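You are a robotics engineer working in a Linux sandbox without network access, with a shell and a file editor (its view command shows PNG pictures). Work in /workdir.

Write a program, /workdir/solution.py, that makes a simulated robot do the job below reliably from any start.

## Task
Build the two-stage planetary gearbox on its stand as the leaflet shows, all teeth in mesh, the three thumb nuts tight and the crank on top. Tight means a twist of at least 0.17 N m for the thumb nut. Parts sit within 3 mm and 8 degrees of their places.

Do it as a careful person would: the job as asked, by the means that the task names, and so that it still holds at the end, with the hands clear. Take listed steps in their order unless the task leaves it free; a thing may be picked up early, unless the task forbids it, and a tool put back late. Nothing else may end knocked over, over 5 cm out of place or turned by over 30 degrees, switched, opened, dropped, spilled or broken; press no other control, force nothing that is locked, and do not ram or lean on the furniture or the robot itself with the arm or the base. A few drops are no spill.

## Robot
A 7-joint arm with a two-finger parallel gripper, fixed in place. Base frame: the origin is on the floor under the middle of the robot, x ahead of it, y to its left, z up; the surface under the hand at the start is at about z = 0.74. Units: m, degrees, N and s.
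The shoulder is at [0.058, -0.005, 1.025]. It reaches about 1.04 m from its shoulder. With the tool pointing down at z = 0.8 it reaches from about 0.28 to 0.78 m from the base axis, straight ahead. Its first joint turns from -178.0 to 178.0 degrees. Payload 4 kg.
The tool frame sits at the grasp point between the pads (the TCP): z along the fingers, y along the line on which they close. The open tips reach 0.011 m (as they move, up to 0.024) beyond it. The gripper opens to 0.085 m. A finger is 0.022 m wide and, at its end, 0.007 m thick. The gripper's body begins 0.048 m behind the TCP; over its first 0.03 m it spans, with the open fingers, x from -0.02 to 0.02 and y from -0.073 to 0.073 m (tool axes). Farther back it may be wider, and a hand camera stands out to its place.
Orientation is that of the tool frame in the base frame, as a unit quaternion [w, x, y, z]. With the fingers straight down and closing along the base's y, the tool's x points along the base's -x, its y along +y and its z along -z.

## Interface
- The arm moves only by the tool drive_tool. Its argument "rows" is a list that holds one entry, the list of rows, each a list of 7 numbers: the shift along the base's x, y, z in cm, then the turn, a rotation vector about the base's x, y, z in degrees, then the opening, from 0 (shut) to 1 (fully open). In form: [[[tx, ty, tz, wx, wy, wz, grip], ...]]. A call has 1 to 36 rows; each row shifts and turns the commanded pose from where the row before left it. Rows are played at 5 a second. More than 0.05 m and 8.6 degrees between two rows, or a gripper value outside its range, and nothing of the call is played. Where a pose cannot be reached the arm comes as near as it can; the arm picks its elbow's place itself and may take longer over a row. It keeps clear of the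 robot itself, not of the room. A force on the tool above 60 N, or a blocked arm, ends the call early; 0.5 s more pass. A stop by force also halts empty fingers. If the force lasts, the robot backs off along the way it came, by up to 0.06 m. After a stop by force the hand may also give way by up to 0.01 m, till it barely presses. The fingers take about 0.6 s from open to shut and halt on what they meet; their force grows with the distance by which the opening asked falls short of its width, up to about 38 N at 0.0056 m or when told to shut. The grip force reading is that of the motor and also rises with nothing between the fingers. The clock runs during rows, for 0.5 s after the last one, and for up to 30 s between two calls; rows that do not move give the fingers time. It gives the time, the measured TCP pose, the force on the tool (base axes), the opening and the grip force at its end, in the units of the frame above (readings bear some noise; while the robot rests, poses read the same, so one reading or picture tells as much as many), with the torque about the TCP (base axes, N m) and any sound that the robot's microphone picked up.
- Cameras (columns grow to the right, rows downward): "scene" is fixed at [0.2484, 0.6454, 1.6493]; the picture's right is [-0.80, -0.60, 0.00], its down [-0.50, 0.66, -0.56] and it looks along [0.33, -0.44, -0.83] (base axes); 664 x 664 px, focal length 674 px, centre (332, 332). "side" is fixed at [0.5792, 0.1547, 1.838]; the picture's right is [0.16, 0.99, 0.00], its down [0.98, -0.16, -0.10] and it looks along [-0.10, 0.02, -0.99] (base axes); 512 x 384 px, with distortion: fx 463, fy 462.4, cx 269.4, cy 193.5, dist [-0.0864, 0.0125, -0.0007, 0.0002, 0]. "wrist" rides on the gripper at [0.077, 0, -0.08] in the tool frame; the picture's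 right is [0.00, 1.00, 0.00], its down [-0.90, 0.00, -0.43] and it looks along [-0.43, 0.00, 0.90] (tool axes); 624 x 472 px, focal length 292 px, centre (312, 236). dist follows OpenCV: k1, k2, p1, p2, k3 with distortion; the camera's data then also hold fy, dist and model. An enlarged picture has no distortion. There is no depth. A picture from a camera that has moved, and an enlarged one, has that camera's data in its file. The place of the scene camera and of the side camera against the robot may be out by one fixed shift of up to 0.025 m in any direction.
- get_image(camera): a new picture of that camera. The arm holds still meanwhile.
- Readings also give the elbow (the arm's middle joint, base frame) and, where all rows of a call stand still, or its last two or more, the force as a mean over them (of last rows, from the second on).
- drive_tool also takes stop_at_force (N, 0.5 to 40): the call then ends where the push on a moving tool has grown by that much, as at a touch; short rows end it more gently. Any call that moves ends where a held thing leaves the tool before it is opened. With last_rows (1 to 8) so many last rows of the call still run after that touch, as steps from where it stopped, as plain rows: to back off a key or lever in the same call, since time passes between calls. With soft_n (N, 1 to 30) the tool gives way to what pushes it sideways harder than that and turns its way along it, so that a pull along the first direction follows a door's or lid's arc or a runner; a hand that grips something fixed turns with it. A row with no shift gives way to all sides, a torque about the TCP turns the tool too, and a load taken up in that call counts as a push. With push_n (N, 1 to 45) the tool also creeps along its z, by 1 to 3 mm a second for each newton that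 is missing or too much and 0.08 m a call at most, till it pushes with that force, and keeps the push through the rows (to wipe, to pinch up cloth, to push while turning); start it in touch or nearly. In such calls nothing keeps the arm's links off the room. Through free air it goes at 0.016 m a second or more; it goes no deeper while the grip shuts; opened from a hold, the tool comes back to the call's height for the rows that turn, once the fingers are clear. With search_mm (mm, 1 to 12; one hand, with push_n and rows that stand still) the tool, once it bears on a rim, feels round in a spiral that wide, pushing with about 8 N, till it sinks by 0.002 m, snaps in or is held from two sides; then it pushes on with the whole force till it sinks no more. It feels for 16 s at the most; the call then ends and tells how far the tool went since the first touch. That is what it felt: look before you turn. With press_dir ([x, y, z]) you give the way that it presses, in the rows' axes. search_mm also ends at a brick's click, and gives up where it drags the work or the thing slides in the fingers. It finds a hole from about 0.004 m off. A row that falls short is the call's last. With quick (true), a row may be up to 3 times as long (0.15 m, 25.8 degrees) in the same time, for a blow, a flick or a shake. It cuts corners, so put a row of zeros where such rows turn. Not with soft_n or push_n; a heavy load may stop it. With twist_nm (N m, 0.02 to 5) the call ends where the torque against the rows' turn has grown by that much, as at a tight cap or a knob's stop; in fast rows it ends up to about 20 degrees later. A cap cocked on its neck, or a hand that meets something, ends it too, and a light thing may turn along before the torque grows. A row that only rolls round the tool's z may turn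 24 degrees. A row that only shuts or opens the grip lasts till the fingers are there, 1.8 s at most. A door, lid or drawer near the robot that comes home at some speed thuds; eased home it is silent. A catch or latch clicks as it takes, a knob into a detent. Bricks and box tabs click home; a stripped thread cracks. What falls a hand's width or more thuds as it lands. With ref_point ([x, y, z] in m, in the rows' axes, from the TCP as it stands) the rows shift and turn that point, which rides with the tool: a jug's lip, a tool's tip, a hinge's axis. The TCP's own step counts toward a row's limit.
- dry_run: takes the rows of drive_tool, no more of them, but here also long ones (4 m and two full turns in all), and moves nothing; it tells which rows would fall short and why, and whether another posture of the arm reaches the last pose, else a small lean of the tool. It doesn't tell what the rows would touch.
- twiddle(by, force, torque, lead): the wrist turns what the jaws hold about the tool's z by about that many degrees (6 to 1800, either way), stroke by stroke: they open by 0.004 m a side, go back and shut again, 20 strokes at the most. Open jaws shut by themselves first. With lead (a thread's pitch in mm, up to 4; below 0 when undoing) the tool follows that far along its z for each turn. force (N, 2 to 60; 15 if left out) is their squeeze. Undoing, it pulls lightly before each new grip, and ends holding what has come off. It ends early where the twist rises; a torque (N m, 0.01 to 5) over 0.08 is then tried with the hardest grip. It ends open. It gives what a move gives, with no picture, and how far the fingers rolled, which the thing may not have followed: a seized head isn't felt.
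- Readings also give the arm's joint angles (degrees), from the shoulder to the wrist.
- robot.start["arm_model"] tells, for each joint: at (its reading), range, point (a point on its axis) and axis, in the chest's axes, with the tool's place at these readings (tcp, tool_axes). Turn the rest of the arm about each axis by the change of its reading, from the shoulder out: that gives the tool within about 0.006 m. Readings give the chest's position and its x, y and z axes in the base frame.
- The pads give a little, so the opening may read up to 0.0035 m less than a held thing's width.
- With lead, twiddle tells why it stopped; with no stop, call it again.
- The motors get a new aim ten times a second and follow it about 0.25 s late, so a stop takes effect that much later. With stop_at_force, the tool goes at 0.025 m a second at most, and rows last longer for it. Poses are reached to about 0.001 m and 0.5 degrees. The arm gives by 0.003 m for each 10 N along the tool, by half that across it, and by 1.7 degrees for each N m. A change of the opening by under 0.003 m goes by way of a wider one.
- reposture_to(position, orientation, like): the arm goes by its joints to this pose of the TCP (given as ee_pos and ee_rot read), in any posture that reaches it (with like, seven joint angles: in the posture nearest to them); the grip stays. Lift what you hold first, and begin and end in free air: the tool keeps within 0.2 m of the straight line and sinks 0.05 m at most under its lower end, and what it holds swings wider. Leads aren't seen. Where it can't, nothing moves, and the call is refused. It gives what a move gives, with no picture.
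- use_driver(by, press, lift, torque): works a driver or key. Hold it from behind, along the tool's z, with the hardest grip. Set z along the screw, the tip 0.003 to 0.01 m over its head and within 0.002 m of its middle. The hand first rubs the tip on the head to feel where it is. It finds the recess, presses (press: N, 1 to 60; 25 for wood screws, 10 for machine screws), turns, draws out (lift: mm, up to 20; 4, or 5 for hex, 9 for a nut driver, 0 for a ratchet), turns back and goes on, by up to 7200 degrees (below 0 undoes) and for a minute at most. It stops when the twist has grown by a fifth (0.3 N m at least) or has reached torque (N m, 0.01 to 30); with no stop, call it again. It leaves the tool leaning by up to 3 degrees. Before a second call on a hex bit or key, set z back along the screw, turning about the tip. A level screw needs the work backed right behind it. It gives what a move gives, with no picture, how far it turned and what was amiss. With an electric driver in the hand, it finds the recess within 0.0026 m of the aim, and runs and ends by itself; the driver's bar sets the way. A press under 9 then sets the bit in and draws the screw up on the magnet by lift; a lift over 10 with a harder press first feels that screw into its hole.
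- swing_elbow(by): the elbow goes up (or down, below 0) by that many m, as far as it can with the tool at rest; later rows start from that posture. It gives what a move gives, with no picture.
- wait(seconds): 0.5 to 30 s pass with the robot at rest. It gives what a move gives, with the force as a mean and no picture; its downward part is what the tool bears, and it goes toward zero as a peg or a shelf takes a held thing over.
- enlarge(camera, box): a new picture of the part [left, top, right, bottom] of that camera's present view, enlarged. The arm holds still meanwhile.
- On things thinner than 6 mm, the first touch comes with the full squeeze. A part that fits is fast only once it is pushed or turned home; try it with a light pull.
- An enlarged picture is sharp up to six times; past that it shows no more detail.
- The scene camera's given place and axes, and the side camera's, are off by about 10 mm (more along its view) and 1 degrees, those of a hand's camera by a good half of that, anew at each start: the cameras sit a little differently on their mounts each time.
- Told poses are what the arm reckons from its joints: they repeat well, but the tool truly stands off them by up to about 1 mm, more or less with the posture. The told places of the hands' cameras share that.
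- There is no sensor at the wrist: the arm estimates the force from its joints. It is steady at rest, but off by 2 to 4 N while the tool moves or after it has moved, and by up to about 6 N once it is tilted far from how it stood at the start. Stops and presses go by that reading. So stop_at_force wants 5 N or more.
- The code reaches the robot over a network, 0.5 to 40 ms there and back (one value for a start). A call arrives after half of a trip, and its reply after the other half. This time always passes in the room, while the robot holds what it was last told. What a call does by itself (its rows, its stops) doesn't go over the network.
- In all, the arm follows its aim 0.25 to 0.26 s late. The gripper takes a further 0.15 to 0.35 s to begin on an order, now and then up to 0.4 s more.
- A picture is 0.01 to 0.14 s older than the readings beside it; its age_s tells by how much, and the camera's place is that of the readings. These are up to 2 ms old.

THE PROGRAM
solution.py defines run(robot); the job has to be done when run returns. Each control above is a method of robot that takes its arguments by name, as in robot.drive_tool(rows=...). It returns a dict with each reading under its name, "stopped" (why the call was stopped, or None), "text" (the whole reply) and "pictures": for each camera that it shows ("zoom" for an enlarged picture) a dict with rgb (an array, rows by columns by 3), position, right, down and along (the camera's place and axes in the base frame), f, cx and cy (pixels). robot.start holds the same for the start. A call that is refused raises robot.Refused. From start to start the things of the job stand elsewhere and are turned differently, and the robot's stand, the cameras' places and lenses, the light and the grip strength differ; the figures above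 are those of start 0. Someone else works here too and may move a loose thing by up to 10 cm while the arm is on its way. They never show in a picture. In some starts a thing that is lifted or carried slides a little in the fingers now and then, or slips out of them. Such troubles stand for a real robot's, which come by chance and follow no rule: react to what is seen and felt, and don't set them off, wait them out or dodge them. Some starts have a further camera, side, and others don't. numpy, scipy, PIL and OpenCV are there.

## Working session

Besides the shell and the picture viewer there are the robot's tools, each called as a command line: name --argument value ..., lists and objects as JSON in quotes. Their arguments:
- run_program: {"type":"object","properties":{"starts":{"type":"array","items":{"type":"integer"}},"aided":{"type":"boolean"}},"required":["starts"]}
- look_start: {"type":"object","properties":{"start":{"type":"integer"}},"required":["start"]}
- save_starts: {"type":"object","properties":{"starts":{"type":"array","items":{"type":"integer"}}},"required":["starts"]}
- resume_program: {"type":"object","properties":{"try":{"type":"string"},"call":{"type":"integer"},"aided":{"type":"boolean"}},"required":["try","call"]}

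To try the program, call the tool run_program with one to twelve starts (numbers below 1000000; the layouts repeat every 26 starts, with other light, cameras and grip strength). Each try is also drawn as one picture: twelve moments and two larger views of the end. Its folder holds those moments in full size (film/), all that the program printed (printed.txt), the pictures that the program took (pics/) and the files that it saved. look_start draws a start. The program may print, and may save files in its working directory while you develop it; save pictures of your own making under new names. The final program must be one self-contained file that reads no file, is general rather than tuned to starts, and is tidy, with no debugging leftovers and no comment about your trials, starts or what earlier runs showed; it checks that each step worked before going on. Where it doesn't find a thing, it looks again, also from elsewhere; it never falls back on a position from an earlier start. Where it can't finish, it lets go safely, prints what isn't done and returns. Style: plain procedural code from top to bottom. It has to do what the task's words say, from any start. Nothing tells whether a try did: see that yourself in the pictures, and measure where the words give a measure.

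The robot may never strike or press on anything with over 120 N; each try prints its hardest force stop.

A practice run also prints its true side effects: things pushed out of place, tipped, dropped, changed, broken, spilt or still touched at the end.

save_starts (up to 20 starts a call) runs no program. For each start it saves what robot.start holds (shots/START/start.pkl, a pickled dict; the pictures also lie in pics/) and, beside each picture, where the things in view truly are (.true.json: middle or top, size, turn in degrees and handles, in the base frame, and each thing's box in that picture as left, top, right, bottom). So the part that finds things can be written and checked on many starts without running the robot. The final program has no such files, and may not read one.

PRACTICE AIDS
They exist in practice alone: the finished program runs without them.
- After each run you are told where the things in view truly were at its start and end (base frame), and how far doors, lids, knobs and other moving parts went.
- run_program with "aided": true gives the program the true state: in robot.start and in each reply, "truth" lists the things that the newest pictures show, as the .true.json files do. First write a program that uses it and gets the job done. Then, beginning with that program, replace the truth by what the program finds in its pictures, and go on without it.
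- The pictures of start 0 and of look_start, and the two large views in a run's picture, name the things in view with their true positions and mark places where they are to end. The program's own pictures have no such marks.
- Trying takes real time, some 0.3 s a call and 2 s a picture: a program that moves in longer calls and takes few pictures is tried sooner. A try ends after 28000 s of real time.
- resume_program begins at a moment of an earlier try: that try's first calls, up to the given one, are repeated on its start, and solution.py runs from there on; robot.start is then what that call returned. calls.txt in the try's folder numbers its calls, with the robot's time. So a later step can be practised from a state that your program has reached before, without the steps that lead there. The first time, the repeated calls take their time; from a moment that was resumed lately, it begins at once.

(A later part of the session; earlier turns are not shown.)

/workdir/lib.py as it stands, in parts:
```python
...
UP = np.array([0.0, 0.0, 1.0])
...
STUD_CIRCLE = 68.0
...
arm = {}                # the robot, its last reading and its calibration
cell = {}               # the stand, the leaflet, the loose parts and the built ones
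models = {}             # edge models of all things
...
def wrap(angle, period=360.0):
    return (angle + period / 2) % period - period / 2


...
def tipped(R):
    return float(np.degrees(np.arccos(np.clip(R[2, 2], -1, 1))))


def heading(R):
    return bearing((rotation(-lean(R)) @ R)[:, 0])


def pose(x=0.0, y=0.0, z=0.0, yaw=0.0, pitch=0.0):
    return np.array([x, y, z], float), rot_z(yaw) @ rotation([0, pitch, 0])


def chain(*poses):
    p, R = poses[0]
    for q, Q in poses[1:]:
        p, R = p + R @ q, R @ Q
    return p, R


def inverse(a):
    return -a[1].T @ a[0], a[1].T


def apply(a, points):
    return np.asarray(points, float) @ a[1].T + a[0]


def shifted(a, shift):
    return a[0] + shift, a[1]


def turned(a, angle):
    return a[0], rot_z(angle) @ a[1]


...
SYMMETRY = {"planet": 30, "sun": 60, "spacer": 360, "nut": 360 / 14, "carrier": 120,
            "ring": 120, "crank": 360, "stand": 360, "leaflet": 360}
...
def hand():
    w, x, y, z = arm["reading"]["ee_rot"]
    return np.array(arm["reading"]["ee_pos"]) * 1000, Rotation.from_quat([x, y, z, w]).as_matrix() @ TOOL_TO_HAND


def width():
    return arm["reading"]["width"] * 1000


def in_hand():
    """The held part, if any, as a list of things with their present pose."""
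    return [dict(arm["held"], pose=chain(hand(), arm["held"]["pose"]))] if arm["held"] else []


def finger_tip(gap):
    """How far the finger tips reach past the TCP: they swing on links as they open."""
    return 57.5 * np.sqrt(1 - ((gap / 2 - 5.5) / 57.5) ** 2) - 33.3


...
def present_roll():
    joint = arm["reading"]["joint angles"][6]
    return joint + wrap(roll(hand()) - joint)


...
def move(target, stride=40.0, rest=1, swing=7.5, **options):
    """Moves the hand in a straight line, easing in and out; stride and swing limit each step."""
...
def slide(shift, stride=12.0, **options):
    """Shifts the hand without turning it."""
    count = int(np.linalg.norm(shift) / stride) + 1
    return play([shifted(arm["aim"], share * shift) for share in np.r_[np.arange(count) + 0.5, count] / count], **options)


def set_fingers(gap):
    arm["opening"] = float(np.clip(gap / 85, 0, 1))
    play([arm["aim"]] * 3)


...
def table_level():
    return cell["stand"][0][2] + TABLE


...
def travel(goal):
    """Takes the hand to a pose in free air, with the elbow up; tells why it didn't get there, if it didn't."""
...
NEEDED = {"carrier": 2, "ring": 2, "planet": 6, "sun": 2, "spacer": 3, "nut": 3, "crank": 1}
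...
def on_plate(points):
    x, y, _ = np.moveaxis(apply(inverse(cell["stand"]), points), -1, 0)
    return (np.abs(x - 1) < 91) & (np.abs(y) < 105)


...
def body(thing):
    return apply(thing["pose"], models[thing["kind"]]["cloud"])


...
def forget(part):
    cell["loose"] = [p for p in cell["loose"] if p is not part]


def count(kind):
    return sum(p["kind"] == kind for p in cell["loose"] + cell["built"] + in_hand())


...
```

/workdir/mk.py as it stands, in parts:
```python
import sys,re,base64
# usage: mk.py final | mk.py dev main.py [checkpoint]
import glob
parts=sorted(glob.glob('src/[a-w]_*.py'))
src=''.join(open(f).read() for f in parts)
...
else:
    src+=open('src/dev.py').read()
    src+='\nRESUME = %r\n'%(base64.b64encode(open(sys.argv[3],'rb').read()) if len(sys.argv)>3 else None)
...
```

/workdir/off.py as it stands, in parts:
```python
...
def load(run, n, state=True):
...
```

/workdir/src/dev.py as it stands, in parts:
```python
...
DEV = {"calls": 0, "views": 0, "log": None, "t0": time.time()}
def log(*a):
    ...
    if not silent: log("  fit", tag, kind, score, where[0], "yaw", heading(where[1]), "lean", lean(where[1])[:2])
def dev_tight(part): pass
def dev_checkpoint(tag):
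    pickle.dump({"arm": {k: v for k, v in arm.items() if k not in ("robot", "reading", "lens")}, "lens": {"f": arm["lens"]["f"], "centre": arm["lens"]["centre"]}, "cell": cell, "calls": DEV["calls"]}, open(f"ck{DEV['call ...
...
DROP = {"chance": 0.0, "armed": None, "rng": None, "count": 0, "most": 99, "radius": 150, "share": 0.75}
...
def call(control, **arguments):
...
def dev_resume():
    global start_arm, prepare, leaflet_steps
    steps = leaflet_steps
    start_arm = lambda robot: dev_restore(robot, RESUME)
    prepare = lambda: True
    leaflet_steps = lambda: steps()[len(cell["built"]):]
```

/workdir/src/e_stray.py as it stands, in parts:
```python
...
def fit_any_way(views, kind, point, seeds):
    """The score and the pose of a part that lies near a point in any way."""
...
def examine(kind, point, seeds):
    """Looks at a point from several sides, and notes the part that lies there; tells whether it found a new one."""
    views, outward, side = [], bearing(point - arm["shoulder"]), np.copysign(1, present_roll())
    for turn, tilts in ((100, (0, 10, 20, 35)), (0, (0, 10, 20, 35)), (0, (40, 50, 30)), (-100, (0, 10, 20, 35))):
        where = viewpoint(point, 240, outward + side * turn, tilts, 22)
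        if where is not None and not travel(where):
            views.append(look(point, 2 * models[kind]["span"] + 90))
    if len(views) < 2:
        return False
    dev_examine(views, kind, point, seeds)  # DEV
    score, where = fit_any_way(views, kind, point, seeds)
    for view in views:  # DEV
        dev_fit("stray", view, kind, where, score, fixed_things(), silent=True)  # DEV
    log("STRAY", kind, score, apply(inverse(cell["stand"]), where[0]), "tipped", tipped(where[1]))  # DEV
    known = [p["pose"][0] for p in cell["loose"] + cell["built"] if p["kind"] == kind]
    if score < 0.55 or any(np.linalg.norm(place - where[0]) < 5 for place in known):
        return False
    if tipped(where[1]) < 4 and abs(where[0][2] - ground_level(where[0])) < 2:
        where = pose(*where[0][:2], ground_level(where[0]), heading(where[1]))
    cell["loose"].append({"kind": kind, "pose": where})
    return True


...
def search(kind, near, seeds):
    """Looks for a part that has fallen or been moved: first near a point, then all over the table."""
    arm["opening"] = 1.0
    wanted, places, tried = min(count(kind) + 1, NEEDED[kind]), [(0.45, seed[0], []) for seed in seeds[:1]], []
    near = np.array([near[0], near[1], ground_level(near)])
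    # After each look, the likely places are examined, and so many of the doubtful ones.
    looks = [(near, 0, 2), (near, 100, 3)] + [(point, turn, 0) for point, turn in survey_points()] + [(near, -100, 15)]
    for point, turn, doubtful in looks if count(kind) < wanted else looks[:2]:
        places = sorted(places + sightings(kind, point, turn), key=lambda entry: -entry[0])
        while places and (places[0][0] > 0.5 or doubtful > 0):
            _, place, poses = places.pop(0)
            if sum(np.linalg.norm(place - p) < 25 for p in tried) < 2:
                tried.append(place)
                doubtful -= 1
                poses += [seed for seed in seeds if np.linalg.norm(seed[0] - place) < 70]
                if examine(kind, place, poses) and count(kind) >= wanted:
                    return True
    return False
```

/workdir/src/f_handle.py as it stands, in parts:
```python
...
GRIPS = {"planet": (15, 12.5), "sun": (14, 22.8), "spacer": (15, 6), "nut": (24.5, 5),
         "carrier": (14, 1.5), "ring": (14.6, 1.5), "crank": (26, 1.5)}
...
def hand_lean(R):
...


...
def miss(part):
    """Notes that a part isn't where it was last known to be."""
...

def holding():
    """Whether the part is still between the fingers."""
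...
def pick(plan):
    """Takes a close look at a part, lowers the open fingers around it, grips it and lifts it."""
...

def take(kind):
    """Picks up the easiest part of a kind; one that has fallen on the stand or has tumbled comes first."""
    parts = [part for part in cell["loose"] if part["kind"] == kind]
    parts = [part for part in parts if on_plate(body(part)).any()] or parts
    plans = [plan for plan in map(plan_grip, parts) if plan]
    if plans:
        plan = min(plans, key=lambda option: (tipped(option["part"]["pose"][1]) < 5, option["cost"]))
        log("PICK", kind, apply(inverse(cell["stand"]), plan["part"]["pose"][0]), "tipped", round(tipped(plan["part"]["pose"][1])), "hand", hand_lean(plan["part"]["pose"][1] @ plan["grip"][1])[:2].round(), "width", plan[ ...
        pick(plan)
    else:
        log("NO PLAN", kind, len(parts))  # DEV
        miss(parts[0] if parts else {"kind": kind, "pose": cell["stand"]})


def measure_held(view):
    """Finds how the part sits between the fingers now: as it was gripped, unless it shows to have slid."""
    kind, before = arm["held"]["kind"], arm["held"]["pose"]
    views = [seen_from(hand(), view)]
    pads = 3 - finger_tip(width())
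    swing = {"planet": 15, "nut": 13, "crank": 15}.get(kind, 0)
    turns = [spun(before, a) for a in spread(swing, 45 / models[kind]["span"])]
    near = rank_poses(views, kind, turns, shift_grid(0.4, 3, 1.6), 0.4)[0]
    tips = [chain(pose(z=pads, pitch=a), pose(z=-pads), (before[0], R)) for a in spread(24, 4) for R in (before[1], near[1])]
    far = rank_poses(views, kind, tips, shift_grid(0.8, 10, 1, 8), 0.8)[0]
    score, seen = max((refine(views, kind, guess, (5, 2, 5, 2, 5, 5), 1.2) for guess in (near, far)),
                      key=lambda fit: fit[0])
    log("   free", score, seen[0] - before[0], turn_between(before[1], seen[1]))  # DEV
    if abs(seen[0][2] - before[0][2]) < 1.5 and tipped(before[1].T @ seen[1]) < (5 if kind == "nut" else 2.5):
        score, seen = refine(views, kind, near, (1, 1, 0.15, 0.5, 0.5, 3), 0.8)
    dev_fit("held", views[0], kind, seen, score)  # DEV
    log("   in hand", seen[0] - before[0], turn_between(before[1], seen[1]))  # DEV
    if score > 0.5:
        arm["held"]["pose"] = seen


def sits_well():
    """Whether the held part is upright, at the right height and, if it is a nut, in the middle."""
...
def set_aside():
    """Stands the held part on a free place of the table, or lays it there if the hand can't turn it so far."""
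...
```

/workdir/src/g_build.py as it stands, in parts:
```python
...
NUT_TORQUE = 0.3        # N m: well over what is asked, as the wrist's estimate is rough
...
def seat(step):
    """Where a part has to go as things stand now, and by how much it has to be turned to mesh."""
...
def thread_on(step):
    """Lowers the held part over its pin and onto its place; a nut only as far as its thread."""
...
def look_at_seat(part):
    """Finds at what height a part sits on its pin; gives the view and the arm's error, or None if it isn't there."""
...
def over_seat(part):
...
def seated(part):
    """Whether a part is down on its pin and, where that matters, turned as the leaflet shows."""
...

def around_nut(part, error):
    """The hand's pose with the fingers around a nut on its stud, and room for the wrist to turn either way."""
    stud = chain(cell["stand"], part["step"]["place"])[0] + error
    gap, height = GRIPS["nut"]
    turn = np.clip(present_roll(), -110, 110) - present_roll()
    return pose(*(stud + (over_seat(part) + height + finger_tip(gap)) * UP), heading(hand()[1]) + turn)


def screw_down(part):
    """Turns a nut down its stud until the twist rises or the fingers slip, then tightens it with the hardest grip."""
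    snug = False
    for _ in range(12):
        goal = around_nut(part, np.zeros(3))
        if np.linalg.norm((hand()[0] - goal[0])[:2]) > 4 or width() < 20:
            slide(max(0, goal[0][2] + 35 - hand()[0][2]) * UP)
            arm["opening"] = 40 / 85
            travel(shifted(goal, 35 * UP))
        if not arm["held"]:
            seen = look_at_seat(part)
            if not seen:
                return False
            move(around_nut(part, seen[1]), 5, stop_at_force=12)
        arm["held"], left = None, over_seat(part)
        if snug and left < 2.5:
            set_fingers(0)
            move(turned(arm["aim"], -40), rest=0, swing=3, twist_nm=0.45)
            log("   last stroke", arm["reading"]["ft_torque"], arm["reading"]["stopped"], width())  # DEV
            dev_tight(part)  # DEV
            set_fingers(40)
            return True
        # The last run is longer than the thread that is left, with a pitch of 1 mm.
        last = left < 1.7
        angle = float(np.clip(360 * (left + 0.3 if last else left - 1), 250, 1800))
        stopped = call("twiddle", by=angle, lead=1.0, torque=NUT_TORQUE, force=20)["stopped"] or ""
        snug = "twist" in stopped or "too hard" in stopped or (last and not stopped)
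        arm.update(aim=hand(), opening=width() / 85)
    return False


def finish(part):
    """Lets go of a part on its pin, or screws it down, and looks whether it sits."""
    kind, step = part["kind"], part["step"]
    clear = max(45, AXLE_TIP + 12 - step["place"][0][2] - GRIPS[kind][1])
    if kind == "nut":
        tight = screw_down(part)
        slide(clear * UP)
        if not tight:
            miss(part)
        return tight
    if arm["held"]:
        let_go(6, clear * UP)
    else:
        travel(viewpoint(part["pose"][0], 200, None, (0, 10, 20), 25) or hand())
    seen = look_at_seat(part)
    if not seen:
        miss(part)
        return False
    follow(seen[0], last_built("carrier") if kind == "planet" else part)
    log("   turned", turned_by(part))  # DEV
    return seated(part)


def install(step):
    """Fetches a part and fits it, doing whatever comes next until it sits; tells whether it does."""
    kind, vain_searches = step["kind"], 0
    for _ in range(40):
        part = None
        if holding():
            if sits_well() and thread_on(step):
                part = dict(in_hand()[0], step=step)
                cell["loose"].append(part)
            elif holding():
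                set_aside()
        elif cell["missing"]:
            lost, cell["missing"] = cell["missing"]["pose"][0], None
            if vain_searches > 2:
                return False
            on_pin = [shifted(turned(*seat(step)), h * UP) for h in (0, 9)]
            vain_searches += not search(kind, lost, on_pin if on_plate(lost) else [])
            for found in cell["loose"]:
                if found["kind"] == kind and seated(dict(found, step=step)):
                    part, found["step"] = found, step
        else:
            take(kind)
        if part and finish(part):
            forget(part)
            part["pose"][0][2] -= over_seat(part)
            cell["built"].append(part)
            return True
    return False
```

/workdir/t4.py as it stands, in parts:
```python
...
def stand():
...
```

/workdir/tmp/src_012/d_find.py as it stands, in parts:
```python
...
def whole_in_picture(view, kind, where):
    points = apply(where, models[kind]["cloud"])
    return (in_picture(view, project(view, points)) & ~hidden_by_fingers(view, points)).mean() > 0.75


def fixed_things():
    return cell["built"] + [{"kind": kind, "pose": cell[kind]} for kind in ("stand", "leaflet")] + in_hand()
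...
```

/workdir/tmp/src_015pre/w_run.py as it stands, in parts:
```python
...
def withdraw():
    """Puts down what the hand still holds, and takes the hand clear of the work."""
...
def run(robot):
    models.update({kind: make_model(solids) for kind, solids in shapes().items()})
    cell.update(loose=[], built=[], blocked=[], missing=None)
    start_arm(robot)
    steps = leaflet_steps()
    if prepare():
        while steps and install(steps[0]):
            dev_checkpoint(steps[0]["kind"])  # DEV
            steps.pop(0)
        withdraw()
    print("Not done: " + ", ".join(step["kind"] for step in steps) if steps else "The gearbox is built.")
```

```bash
cd /workdir && for r in runs/016_* runs/014_* ; do n=$(grep -c "NO PLAN" $r/log.txt); if [ $n -gt 0 ]; then echo "== $r $n"; grep -E "NO PLAN|STRAY|INJECT|CHECKPOINT|PICK" $r/log.txt | grep -B2 -A2 "NO PLAN" | cut -c1-150 | head -14; fi; done
```

```text
== runs/016_start79 2
[379 671.2] STRAY sun 0.28 [-11.31  20.16  44.14] tipped 115.65
[390 707.4] STRAY sun 0.27 [-0.57  0.33 46.6 ] tipped 2.46
[440 828.3] NO PLAN sun 0
[450 852.4] STRAY sun 0.31 [-9.54 20.35 39.98] tipped 111.71
[458 877.2] STRAY sun 0.31 [-19.55  21.92  55.95] tipped 109.37
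[469 915.1] STRAY sun 0.33 [-12.74  31.63  46.19] tipped 64.61
[519 1037.3] NO PLAN sun 0
[529 1061.1] STRAY sun 0.28 [-0.38 -0.04 46.15] tipped 1.3
[538 1089.5] STRAY sun 0.8 [-8.23 14.49 59.24] tipped 117.96
== runs/016_start81 4
[510 1138.8] PICK spacer [ 95.92 267.14 -22.9 ] tipped 0 hand [0. 0.] width 15 room 27.69 cost 0.33
[524 1162.7] CHECKPOINT spacer real 1864 cpu 351
[524 1162.7] NO PLAN spacer 0
[534 1181.5] STRAY spacer 0.31 [-18.51 -26.85  74.29] tipped 48.99
[542 1199.9] STRAY spacer 0.26 [-126.93  146.52  -18.36] tipped 68.49
--
[748 1668.0] STRAY spacer 0.32 [ 100.08 -560.76   -8.85] tipped 81.41
[756 1690.0] STRAY spacer 0.23 [ 34.23 472.29  22.92] tipped 89.42
[756 1690.0] NO PLAN spacer 0
[766 1715.9] STRAY spacer 0.3 [-17.88 -27.05  74.45] tipped 48.64
[775 1737.7] STRAY spacer 0.21 [-127.06  146.82  -18.45] tipped 70.16
--
[971 2188.0] STRAY spacer 0.32 [287.07 257.04   3.29] tipped 82.44
[980 2215.3] STRAY spacer 0.18 [-280.65  358.85   10.69] tipped 85.24
== runs/016_start85 19
[392 727.9] INJECT sun radius [-19.36  36.3   89.08]
[403 754.7] STRAY sun 0.85 [-19.03  31.3   12.97] tipped 42.5
[403 754.7] NO PLAN sun 1
[413 805.2] STRAY sun 0.83 [-19.12  31.22  13.02] tipped 42.48
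[413 805.2] NO PLAN sun 1
[423 855.6] STRAY sun 0.79 [-19.06  31.2   13.11] tipped 42.39
[423 855.6] NO PLAN sun 1
[433 906.2] STRAY sun 0.81 [-19.06  31.29  13.32] tipped 42.45
[433 906.2] NO PLAN sun 1
[443 956.6] STRAY sun 0.85 [-19.11  31.39  12.75] tipped 42.52
[443 956.6] NO PLAN sun 1
[453 1007.1] STRAY sun 0.54 [-21.07  34.09  12.44] tipped 54.39
[461 1033.4] STRAY sun 0.78 [-18.98  31.27  13.01] tipped 42.11
[461 1033.4] NO PLAN sun 1
== runs/016_start86 22
[858 2013.7] PICK spacer [-174.55   41.2   -22.9 ] tipped 0 hand [0. 0.] width 15 room 35.39 cost 0.44
[874 2038.2] CHECKPOINT spacer real 2977 cpu 579
[874 2038.2] NO PLAN spacer 0
[884 2057.5] STRAY spacer 0.51 [-15.79 -28.21  -0.22] tipped 0.48
[892 2074.2] STRAY spacer 0.28 [-102.91  157.81  -16.32] tipped 81.74
--
[1121 2626.2] STRAY spacer 0.15 [ 259.8  -369.1   -15.54] tipped 86.48
[1131 2643.0] STRAY spacer 0.39 [158.86 193.1   54.17] tipped 73.39
[1135 2654.0] NO PLAN spacer 0
[1145 2676.2] STRAY spacer 0.41 [-15.02 -28.77   0.38] tipped 1.48
[1153 2692.9] STRAY spacer 0.22 [-93.87 155.29 -16.43] tipped 80.11
--
[1376 3223.3] STRAY spacer 0.34 [ 104.1  -552.69  -11.37] tipped 73.56
[1384 3241.1] STRAY spacer 0.12 [-342.36  -18.64  -19.25] tipped 23.66
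== runs/016_start88 19
[640 1349.2] INJECT nut radius [-25.37 -35.02  86.43]
[651 1369.1] STRAY nut 0.7 [-17.4  -34.16  12.35] tipped 90.76
[651 1369.1] NO PLAN nut 1
[661 1408.3] STRAY nut 0.62 [-17.64 -34.47  12.97] tipped 91.96
[661 1408.3] NO PLAN nut 1
[671 1447.2] STRAY nut 0.66 [-17.34 -34.29  12.49] tipped 91.23
[671 1447.2] NO PLAN nut 1
[681 1484.1] STRAY nut 0.63 [-17.27 -34.32  12.66] tipped 90.71
[681 1484.1] NO PLAN nut 1
[692 1527.1] STRAY nut 0.62 [ -9.4  -19.16  11.95] tipped 89.37
[692 1527.1] NO PLAN nut 1
[702 1565.2] STRAY nut 0.71 [-17.41 -34.15  12.42] tipped 90.15
[702 1565.2] NO PLAN nut 1
[712 1602.9] STRAY nut 0.67 [-17.43 -34.16  12.61] tipped 90.37
== runs/014_start52 10
[96 173.4] INJECT planet radius [-31.53 -42.54  84.15]
[107 196.8] STRAY planet 0.89 [-14.72 -23.79  19.14] tipped 135.17
[107 196.8] NO PLAN planet 1
[117 230.2] STRAY planet 0.88 [-14.73 -23.83  19.27] tipped 135.11
[117 230.2] NO PLAN planet 1
[127 264.9] STRAY planet 0.75 [-14.59 -23.8   19.15] tipped 135.29
[127 264.9] NO PLAN planet 1
[137 300.6] STRAY planet 0.86 [-14.82 -23.76  18.87] tipped 135.2
[137 300.6] NO PLAN planet 1
[147 334.5] STRAY planet 0.78 [-14.67 -23.68  19.1 ] tipped 135.1
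[147 334.5] NO PLAN planet 1
[157 369.8] STRAY planet 0.86 [-14.72 -23.88  19.16] tipped 135.13
[157 369.8] NO PLAN planet 1
[167 404.1] STRAY planet 0.76 [-14.72 -23.82  19.41] tipped 135.19
== runs/014_start53 1
[191 353.2] PICK spacer [-203.57 -258.86  -22.9 ] tipped 0 hand [0. 0.] width 15 room 31.81 cost 2.28
[205 378.0] CHECKPOINT spacer real 504 cpu 68
[205 378.0] NO PLAN carrier 1
[215 402.3] STRAY carrier 0.3 [54.59 43.1  68.7 ] tipped 52.18
[223 423.0] STRAY carrier 0.27 [  -5.55 -190.32    5.69] tipped 137.42
== runs/014_start59 10
[603 1154.0] INJECT nut radius [-31.36  19.38 125.72]
[614 1176.1] STRAY nut 0.73 [-29.77  19.49  44.24] tipped 38.68
[614 1176.1] NO PLAN nut 1
[624 1215.5] STRAY nut 0.64 [-29.6   19.5   44.06] tipped 38.07
[624 1215.5] NO PLAN nut 1
[634 1254.2] STRAY nut 0.8 [-30.01  19.33  44.52] tipped 39.3
[634 1254.2] NO PLAN nut 1
[644 1292.4] STRAY nut 0.69 [-29.87  19.49  44.27] tipped 37.82
[644 1292.4] NO PLAN nut 1
[654 1330.1] STRAY nut 0.7 [-29.69  19.54  44.27] tipped 38.52
[654 1330.1] NO PLAN nut 1
[664 1368.4] STRAY nut 0.69 [-29.62  19.43  44.45] tipped 37.9
[664 1368.4] NO PLAN nut 1
[674 1405.6] STRAY nut 0.77 [-29.8   19.51  44.59] tipped 39.35
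== runs/014_start63 1
[478 914.3] PICK sun [-132.13  129.38  -22.9 ] tipped 0 hand [0. 0.] width 14 room 9.84 cost 3.28
[495 952.5] CHECKPOINT sun real 1346 cpu 239
[495 952.5] NO PLAN nut 1
[505 981.4] STRAY nut 0.44 [ 34.17 -33.7   17.75] tipped 15.1
[515 1007.1] STRAY nut 0.32 [ 34.47 -32.72  17.01] tipped 15.94
```

```bash
cd /workdir && cp -r src tmp/src_017 && python3 - <<'EOF'
import re
def sub(path, old, new):
    s=open(path).read(); assert s.count(old)==1, (path, s.count(old), old[:50]); open(path,'w').write(s.replace(old,new))

# ---- nuts
s=open('src/g_build.py').read()
a=s.index('def around_nut'); b=s.index('def finish')
s=s[:a]+'''def around_nut(part, error):
    """The hand's pose with the fingers around a nut on its stud, and room for the wrist to turn either way."""
    stud = chain(cell["stand"], part["step"]["place"])[0] + error
    gap, height = GRIPS["nut"]
    turn = np.clip(present_roll(), -90, 90) - present_roll()
    return pose(*(stud + (over_seat(part) + height + finger_tip(gap)) * UP), heading(hand()[1]) + turn)


def reach_nut(part):
    """Looks how far down its stud a nut is, and puts the open fingers around it; tells whether it is there."""
    goal = around_nut(part, np.zeros(3))
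    if np.linalg.norm((hand()[0] - goal[0])[:2]) > 4 or width() < 30:
        slide(max(0, goal[0][2] + 35 - hand()[0][2]) * UP)
        arm["opening"] = 40 / 85
        travel(shifted(goal, 35 * UP))
    seen = look_at_seat(part)
    if seen:
        move(around_nut(part, seen[1]), 5, stop_at_force=12)
    return bool(seen)


def screw_down(part):
    """Turns a nut down its stud until the twist rises or no thread is left; tells whether it is down."""
    if not (arm["held"] or reach_nut(part)):
        return False
    arm["held"] = None
    for _ in range(10):
        # With a pitch of 1 mm, the last run is longer than the thread that is left.
        left = over_seat(part)
        last = left < 1.7
        angle = float(np.clip(360 * (left + 0.3 if last else left - 1), 250, 1800))
        stopped = call("twiddle", by=angle, lead=1.0, torque=NUT_TORQUE, force=20)["stopped"]
        arm.update(aim=hand(), opening=width() / 85)
        if not reach_nut(part):
            return False
        if (last or stopped) and over_seat(part) < 2.5:
            return True
    return False


def tighten(part):
    """Turns a nut on with the hardest grip, until the twist is reached or the pads slip and it turns no more."""
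    slips = 0
    for _ in range(12):
        before, start = heading(part["pose"][1]), arm["aim"]
        set_fingers(0)
        # A nut that follows ends with its knurl half a ridge on from where it was.
        stopped = move(turned(start, -2.5 * SYMMETRY["nut"]), rest=0, swing=3, twist_nm=NUT_TORQUE + 0.1)
        log("   stroke", arm["reading"]["ft_torque"], stopped, width(), arm["reading"]["gripper_force"])  # DEV
        set_fingers(40)
        move(start)
        if not reach_nut(part):
            return False
        log("   nut turned", wrap(heading(part["pose"][1]) - before, SYMMETRY["nut"]))  # DEV
        slips += abs(wrap(heading(part["pose"][1]) - before, SYMMETRY["nut"])) < 6
        if slips > 2 or "twist" in (stopped or ""):
            return over_seat(part) < 2.5
    return False


'''+s[b:]
open('src/g_build.py','w').write(s)
sub('src/g_build.py','tight = screw_down(part)\n','tight = screw_down(part) and tighten(part)\n')

s=open('src/g_build.py').read()
a=s.index('def install')
s=s[:a]+'''def find_again(step):
    """Searches for the missing part; tells whether it turned up."""
    lost, cell["missing"] = cell["missing"], None
    due = lost["kind"] == step["kind"] and on_plate(lost["pose"][0])
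    return search(lost["kind"], lost["pose"][0], [shifted(turned(*seat(step)), h * UP) for h in (0, 9)] if due else [])


def install(steps):
    """Does whatever comes next until one part more than now sits in its place; tells whether it does."""
    wanted, vain_searches = len(cell["built"]) + 1, 0
    for _ in range(70):
        step, part = steps[len(cell["built"])], None
        if holding():
            if arm["held"]["kind"] == step["kind"] and not strays() and sits_well() and thread_on(step):
                part = dict(in_hand()[0], step=step)
                cell["loose"].append(part)
            elif holding():
                set_aside()
        elif cell["missing"]:
            if vain_searches > 2:
                return False
            vain_searches += not find_again(step)
            for found in strays():
                if found["kind"] == step["kind"] and seated(dict(found, step=step)):
                    part, found["step"] = found, step
        else:
            take(step["kind"])
        if part and finish(part):
            forget(part)
            part["pose"][0][2] -= over_seat(part)
            cell["built"].append(part)
            if len(cell["built"]) == wanted:
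                return True
    return False
'''
open('src/g_build.py','w').write(s)

sub('src/w_run.py','''        while steps and install(steps[0]):
            dev_checkpoint(steps[0]["kind"])  # DEV
            steps.pop(0)
        withdraw()
    print("Not done: " + ", ".join(step["kind"] for step in steps) if steps else "The gearbox is built.")''',
'''        for _ in steps:
            if not install(steps):
                break
            dev_checkpoint(cell["built"][-1]["kind"])  # DEV
            if len(cell["built"]) == len(steps): break  # DEV
        withdraw()
    left = [step["kind"] for step in steps[len(cell["built"]):]]
    print("Not done: " + ", ".join(left) if left else "The gearbox is built.")''')

s=open('src/f_handle.py').read()
a=s.index('def take(kind)'); b=s.index('def measure_held')
s=s[:a]+'''def strays():
    """The parts that lie loose on the stand."""
    return [part for part in cell["loose"] if on_plate(body(part)).any()]


def shut_in(part):
    """Whether a part has fallen in under the top of the part fitted last, and that one can be taken off."""
    last = cell["built"][-1] if cell["built"] else None
    return (last is not None and last["kind"] != "nut" and body(part)[:, 2].min() < body(last)[:, 2].max()
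            and np.linalg.norm((part["pose"][0] - cell["stand"][0])[:2]) < STUD_CIRCLE)


def take(kind):
    """Picks up the easiest part of a kind; but first what lies loose on the stand, or what shuts it in there."""
    parts = strays() or [part for part in cell["loose"] if part["kind"] == kind]
    plans = [plan for plan in map(plan_grip, parts) if plan]
    if plans:
        plan = min(plans, key=lambda option: (tipped(option["part"]["pose"][1]) < 5, option["cost"]))
        log("PICK", plan["part"]["kind"], apply(inverse(cell["stand"]), plan["part"]["pose"][0]), "tipped", round(tipped(plan["part"]["pose"][1])), "hand", hand_lean(plan["part"]["pose"][1] @ plan["grip"][1])[:2].round(), "width", plan["width"], "room", plan["room"], "cost", plan["cost"])  # DEV
        pick(plan)
    elif any(map(shut_in, parts)):
        log("TAKE OFF", cell["built"][-1]["kind"])  # DEV
        cell["loose"].append(cell["built"].pop())
    else:
        log("NO PLAN", kind, len(parts))  # DEV
        miss(parts[0] if parts else {"kind": kind, "pose": cell["stand"]})


'''+s[b:]
open('src/f_handle.py','w').write(s)

sub('src/e_stray.py','''    if score < 0.55 or any(np.linalg.norm(place - where[0]) < 5 for place in known):
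        return False
''','''    points = apply(where, models[kind]["cloud"])
    afloat = points[:, 2].min() > table_level() + 25 and not on_plate(points).any()
    if score < 0.55 or afloat or any(np.linalg.norm(place - where[0]) < 5 for place in known):
        return False
''')
sub('src/e_stray.py','''    wanted, places, tried = min(count(kind) + 1, NEEDED[kind]), [(0.45, seed[0], []) for seed in seeds[:1]], []
''','''    wanted, tried = min(count(kind) + 1, NEEDED[kind]), []
    # On its pin or inside the gearbox, a part may be there without showing much of its colour.
    places = [(0.45, seed[0], []) for seed in seeds[:1]] + [(0.4 if seeds else 0.2, cell["stand"][0] + 15 * UP, [])]
''')
sub('src/dev.py','''    global start_arm, prepare, leaflet_steps
    steps = leaflet_steps
''','''    global start_arm, prepare
''')
sub('src/dev.py','''    leaflet_steps = lambda: steps()[len(cell["built"]):]
''','')
sub('src/dev.py','def dev_tight(part): pass\n','')
EOF
python3 mk.py lib && python3 -c "import lib"; grep -E "twist" runs/017_start87/log.txt | cut -c1-250 | head -5; ls runs/016_start85/ck* | tail -3; ls runs/016_start86/ck* | tail -12; ls runs/016_start88/ck* | tail -3; grep -E "INJECT|CHECKPOINT|NO PLAN" runs/016_start86/log.txt | cut -c1-100 | head -50
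```

```text
[473 1051.8]    ! drive_tool {'twist_nm': 0.17} stopped in row 21: the torque grew by the amount asked; the commanded pose is now the measured one [0.683, 0.0184, 0.84] [-0.2, -0.4, 2.4] 0.02
[558 1378.7]    ! drive_tool {'twist_nm': 0.17} stopped in row 3: the torque grew by the amount asked; the commanded pose is now the measured one [0.5801, 0.0783, 0.8399] [-1.7, 0.0, 0.9] 0.02
[563 1385.8]    ! drive_tool {'twist_nm': 0.22} stopped in row 3: the torque grew by the amount asked; the commanded pose is now the measured one [0.58, 0.078, 0.8401] [0.2, -1.3, 0.8] 0.02
runs/016_start85/ck0323.pkl
runs/016_start85/ck0354.pkl
runs/016_start85/ck0386.pkl
runs/016_start86/ck0044.pkl
runs/016_start86/ck0060.pkl
runs/016_start86/ck0078.pkl
runs/016_start86/ck0095.pkl
runs/016_start86/ck0130.pkl
runs/016_start86/ck0163.pkl
runs/016_start86/ck0180.pkl
runs/016_start86/ck0858.pkl
runs/016_start86/ck0874.pkl
runs/016_start86/ck1439.pkl
runs/016_start86/ck1473.pkl
runs/016_start86/ck1489.pkl
runs/016_start88/ck0575.pkl
runs/016_start88/ck0604.pkl
runs/016_start88/ck0633.pkl
[44 88.5] CHECKPOINT survey real 204 cpu 38
[60 118.7] CHECKPOINT carrier real 246 cpu 40
[78 147.8] CHECKPOINT ring real 283 cpu 43
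[95 174.7] CHECKPOINT planet real 317 cpu 46
[104 189.7] INJECT planet radius [-22.79 -42.9   84.27]
[130 248.6] CHECKPOINT planet real 432 cpu 63
[137 260.3] INJECT planet rows [-110.74 -373.     42.44]
[163 312.4] CHECKPOINT planet real 528 cpu 77
[180 341.7] CHECKPOINT sun real 573 cpu 80
[188 354.4] INJECT spacer radius [-36.18  -9.45 125.87]
[858 2013.7] CHECKPOINT spacer real 2949 cpu 577
[874 2038.2] CHECKPOINT spacer real 2977 cpu 579
[874 2038.2] NO PLAN spacer 0
[1135 2654.0] NO PLAN spacer 0
[1384 3241.1] NO PLAN spacer 0
[1439 3381.8] CHECKPOINT spacer real 4653 cpu 987
[1447 3393.4] INJECT carrier radius [-32.59  55.66  95.42]
[1473 3467.3] CHECKPOINT carrier real 4778 cpu 1019
[1489 3491.7] CHECKPOINT ring real 4812 cpu 1022
[1496 3503.9] INJECT planet radius [ -6.86 -45.74 124.53]
[1507 3528.2] NO PLAN planet 1
[1517 3576.2] NO PLAN planet 1
[1527 3622.0] NO PLAN planet 1
[1537 3669.8] NO PLAN planet 1
[1547 3717.3] NO PLAN planet 1
[1557 3765.5] NO PLAN planet 1
[1567 3813.0] NO PLAN planet 1
[1577 3860.8] NO PLAN planet 1
[1587 3909.1] NO PLAN planet 1
[1597 3956.4] NO PLAN planet 1
[1607 4004.6] NO PLAN planet 1
[1617 4054.4] NO PLAN planet 1
[1627 4105.1] NO PLAN planet 1
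[1637 4154.3] NO PLAN planet 1
[1647 4202.0] NO PLAN planet 1
[1657 4249.7] NO PLAN planet 1
[1667 4299.7] NO PLAN planet 1
[1677 4348.5] NO PLAN planet 1
[1687 4398.7] NO PLAN planet 1
```

```bash
cd /workdir && sed -i 's/if slips > 2 or "twist" in (stopped or ""):/if slips > 2 or "torque" in (stopped or ""):/' src/g_build.py && grep twiddle runs/017_start87/trace.txt | awk -F'] ' '{print $5}' | cut -c1-8 | tr '\n' ' '; grep twiddle runs/016_start78/trace.txt | awk -F'] ' '{print $5}' | cut -c1-8 | tr '\n' ' '; echo; cat off.py t9.py
```

```text
0.0376 [ 0.0376 [ 0.038 [1 0.038 [1 0.0376 [ 0.0376 [ 0.0376 [ 0.0384 [ 0.0372 [ 0.0376 [ 0.0372 [ 0.0372 [ 0.0372 [ 0.0372 [ 0.0372 [ 0.0372 [ 0.0372 [ 0.0372 [ 0.0376 [ 0.0372 [ 
# offline helpers
from lib import *
import lib, glob, json
from PIL import Image
models.update({kind: make_model(solids) for kind, solids in shapes().items()})
lib.log = lambda *a: print(*[round(float(x), 2) if isinstance(x, (float, np.floating)) else x for x in a]) if lib.VERBOSE else None
lib.VERBOSE = False
_fit = lib.dev_fit
lib.dev_fit = lambda *a, **k: None
_idx = {}
def load(run, n, state=True):
    d = pickle.load(open(f'{run}/v{n:04d}.pkl', 'rb'))
    if run not in _idx:
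        _idx[run] = [(f, json.load(open(f))) for f in sorted(glob.glob(f'{run}/pics/*.json')) if 'true' not in f]
    p = d['pic']
    def dist(j):
        j = j[1]
        return np.abs(np.array(j['position']) - p['position']).sum() * 100 + abs(j['f'] - p['f']) / 100 + abs(j['cx'] - p['cx']) / 100 + abs(j['cy'] - p['cy']) / 100 + abs(j.get('time_s', d['reading']['time_s']) - d['reading']['time_s'])
    f = min(_idx[run], key=dist)[0]
    pic = dict(p, rgb=np.array(Image.open(f[:-5] + '.png').convert('RGB')))
    arm.clear(); arm.update(d['arm'], reading=d['reading']); arm['lens'] = dict(arm['lens'], rgb=np.zeros((472, 624, 3), np.float32))
    if state: cell.clear(); cell.update(d['cell'])
    view = make_view(pic); view['told'] = view['pose']; view['pose'] = chain(view['told'], arm['mount'])
    view['fingers'] = finger_depths(view, width()); view['n'] = n; view['file'] = f[:-5] + '.png'
    return view
def views(run):
    return [int(f[-8:-4]) for f in sorted(glob.glob(f'{run}/v*.pkl'))]
NAMES = {'planet gear': 'planet', 'sun gear': 'sun', 'planet carrier': 'carrier', 'ring gear': 'ring', 'spacer': 'spacer', 'crank': 'crank'}
def truth(s):
    return [(NAMES[t['name']], np.array(t['centre']) * 1000, t['yaw']) for t in json.load(open(f'shots/{s % 26}/pics/000_scene.true.json'))['things'] if t['name'] in NAMES]
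from off import *
import sys,time
for a in sys.argv[1:]:
    run,n=a.split(':'); n=int(n); run='runs/'+run
    ex=pickle.load(open(f'{run}/ex{n:04d}.pkl','rb'))
    V=[load(run,k) for k in ex['views']]; cell.update(ex['cell'])
    score,where=fit_any_way(V,ex['kind'],ex['point'],ex['seeds'])
    part={'kind':ex['kind'],'pose':where}; cell['loose'].append(part)
    t=time.time(); plan=plan_grip(part)
    print(a,ex['kind'],round(score,2),round(tipped(where[1])),round(time.time()-t),'s',plan and ({k:round(float(plan[k]),1) for k in('width','spare','cost','room')},hand_lean(where[1]@plan['grip'][1]).round()))
    if plan:
        goal=chain(where,plan['grip']); ims=[]
        for v in V:
            im=draw(v,[]); g=plan['width']+plan['spare']
            for side in(-1,1):
                P=apply(goal,[(x,side*(g/2+y),-finger_tip(g)+z) for x in(-11,11) for y in(0,7) for z in(0,20)])
                u=project(v,P).astype(int)
                for i in range(8):
                    for b in(1,2,4):
                        if not i&b: cv2.line(im,tuple(map(int,u[i])),tuple(map(int,u[i|b])),(0,255,0) if not (i&1 or b==1) else (255,255,0),1,cv2.LINE_AA)
            ims.append(cv2.resize(im,(400,302)))
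        cv2.imwrite(f'tmp/plan_{run[-2:]}_{n}.png',np.hstack(ims))
```

```bash
cd /workdir && export OMP_NUM_THREADS=1 OPENBLAS_NUM_THREADS=1 && python3 mk.py lib && cat > t11.py <<'EOF'
from off import *
import sys,time
for a in sys.argv[1:]:
    run,n=a.split(':'); n=int(n); run='runs/'+run
    ex=pickle.load(open(f'{run}/ex{n:04d}.pkl','rb'))
    V=[load(run,k) for k in ex['views']]; cell.update(ex['cell'])
    score,where=fit_any_way(V,ex['kind'],ex['point'],ex['seeds'])
    part={'kind':ex['kind'],'pose':where}; cell['loose'].append(part)
    print(a,ex['kind'],round(score,2),round(tipped(where[1])), len(cell['built']))
    for _ in range(30):
        t=time.time()
        plans=[p for p in map(plan_grip,strays()) if p]
        if plans:
            plan=min(plans,key=lambda option: (tipped(option["part"]["pose"][1]) < 5, option["cost"]))
            print('  pick',plan['part']['kind'],plan['part'] is part,{k:round(float(plan[k]),1) for k in('width','spare','cost','room')},round(time.time()-t))
            if plan['part'] is part: break
            forget(plan['part'])
        elif any(map(shut_in,strays())):
            print('  take off',cell['built'][-1]['kind'],round(time.time()-t)); cell['loose'].append(cell['built'].pop())
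        else:
            print('  stuck'); break
EOF
python3 t11.py 016_start85:403 016_start88:651 & python3 t11.py 016_start86:1507; wait
```

```text
016_start86:1507 planet 0.68 95 11
  take off ring 15
  pick ring False {'width': 14.6, 'spare': 6.0, 'cost': 22.7, 'room': 2.7} 16
  pick planet True {'width': 10.0, 'spare': 4.0, 'cost': 160.5, 'room': 0.6} 16
016_start85:403 sun 0.85 42 14
  take off planet 23
  pick planet False {'width': 15.0, 'spare': 10.0, 'cost': 15.0, 'room': 3.1} 23
  take off planet 22
  pick planet False {'width': 15.0, 'spare': 10.0, 'cost': 16.8, 'room': 3.1} 22
  take off planet 22
  pick planet False {'width': 15.0, 'spare': 6.0, 'cost': 24.4, 'room': 2.6} 22
  take off ring 21
  pick ring False {'width': 14.6, 'spare': 10.0, 'cost': 15.2, 'room': 3.0} 22
  pick sun True {'width': 33.3, 'spare': 10.0, 'cost': 136.3, 'room': 0.3} 17
016_start88:651 nut 0.7 91 15
  take off sun 9
  pick sun False {'width': 14.0, 'spare': 10.0, 'cost': 8.1, 'room': 5.4} 9
  take off planet 9
  pick planet False {'width': 15.0, 'spare': 10.0, 'cost': 17.5, 'room': 2.8} 9
  take off planet 9
  pick planet False {'width': 15.0, 'spare': 10.0, 'cost': 20.4, 'room': 2.6} 9
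  take off planet 9
  pick planet False {'width': 15.0, 'spare': 10.0, 'cost': 19.5, 'room': 2.7} 9
  take off ring 9
  pick ring False {'width': 14.6, 'spare': 10.0, 'cost': 14.6, 'room': 3.2} 9
  take off carrier 9
  pick carrier False {'width': 14.0, 'spare': 10.0, 'cost': 3.3, 'room': 7.4} 8
  pick nut True {'width': 10.0, 'spare': 6.0, 'cost': 164.1, 'room': 1.8} 8
```

```bash
cd /workdir && cat > src/x_drop2.py <<'EOF'

DROP.update(radius=55, share=1.0, most=3)
_picked = dev_picked
def dev_picked():
    DROP["chance"] = 0.0 if len(cell["built"]) < 11 or len(cell["built"]) <= DROP.get("step", 0) else 0.4
    _picked()
    if DROP["armed"]:
        DROP["step"] = len(cell["built"]); DROP["armed"] = ("radius", max(DROP["armed"][1], 33 if arm["held"]["kind"] == "planet" else 22))
EOF
python3 mk.py dev x_drop2.py && python3 -c "import solution" && cat ev.py lg.sh
```

```text
import sys,re
# one line of events per run
for run in sys.argv[1:]:
    out=[]
    for l in open(run+'/log.txt'):
        t=l.split()
        if len(t)<3: continue
        if t[2]=='INJECT': out.append('\n  INJ '+t[3]+'@'+t[0][1:])
        elif t[2]=='LOST' and not (out and 'INJ' in out[-1]): out.append('\n  LOST '+t[3]+'@'+t[0][1:])
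        elif t[2]=='STRAY':
            p=re.search(r'\[([^\[\]]*)\] tipped',l)[1].split()
            out.append(f"({float(p[0]):.0f},{float(p[1]):.0f},{float(p[2]):.0f} t{float(t[-1]):.0f})" if float(t[4])>0.55 else '-')
        elif t[2]=='NO': out.append('NOPLAN')
        elif t[2]=='ASIDE': out.append('A')
        elif t[2]=='PICK': out.append('p')
        elif t[2]=='POSTURE' and t[3]=='to': out.append('POST')
        elif t[2]=='CHECKPOINT': out.append('|')
        elif 'Error' in l: out.append(l)
    s=' '.join(out); s=re.sub(r'(- ){4,}',lambda m:f'-x{len(m[0])//2} ',s); s=re.sub(r'(p \| ?)+','. ',s)
    print(run,s)
#!/bin/bash
# short log of a run folder
grep -E "${2:-INJECT|LOST|STRAY|ASIDE|NO PLAN|PICK|CHECKPOINT|Error|File|!}" $1/log.txt | cut -c1-${3:-170}
```

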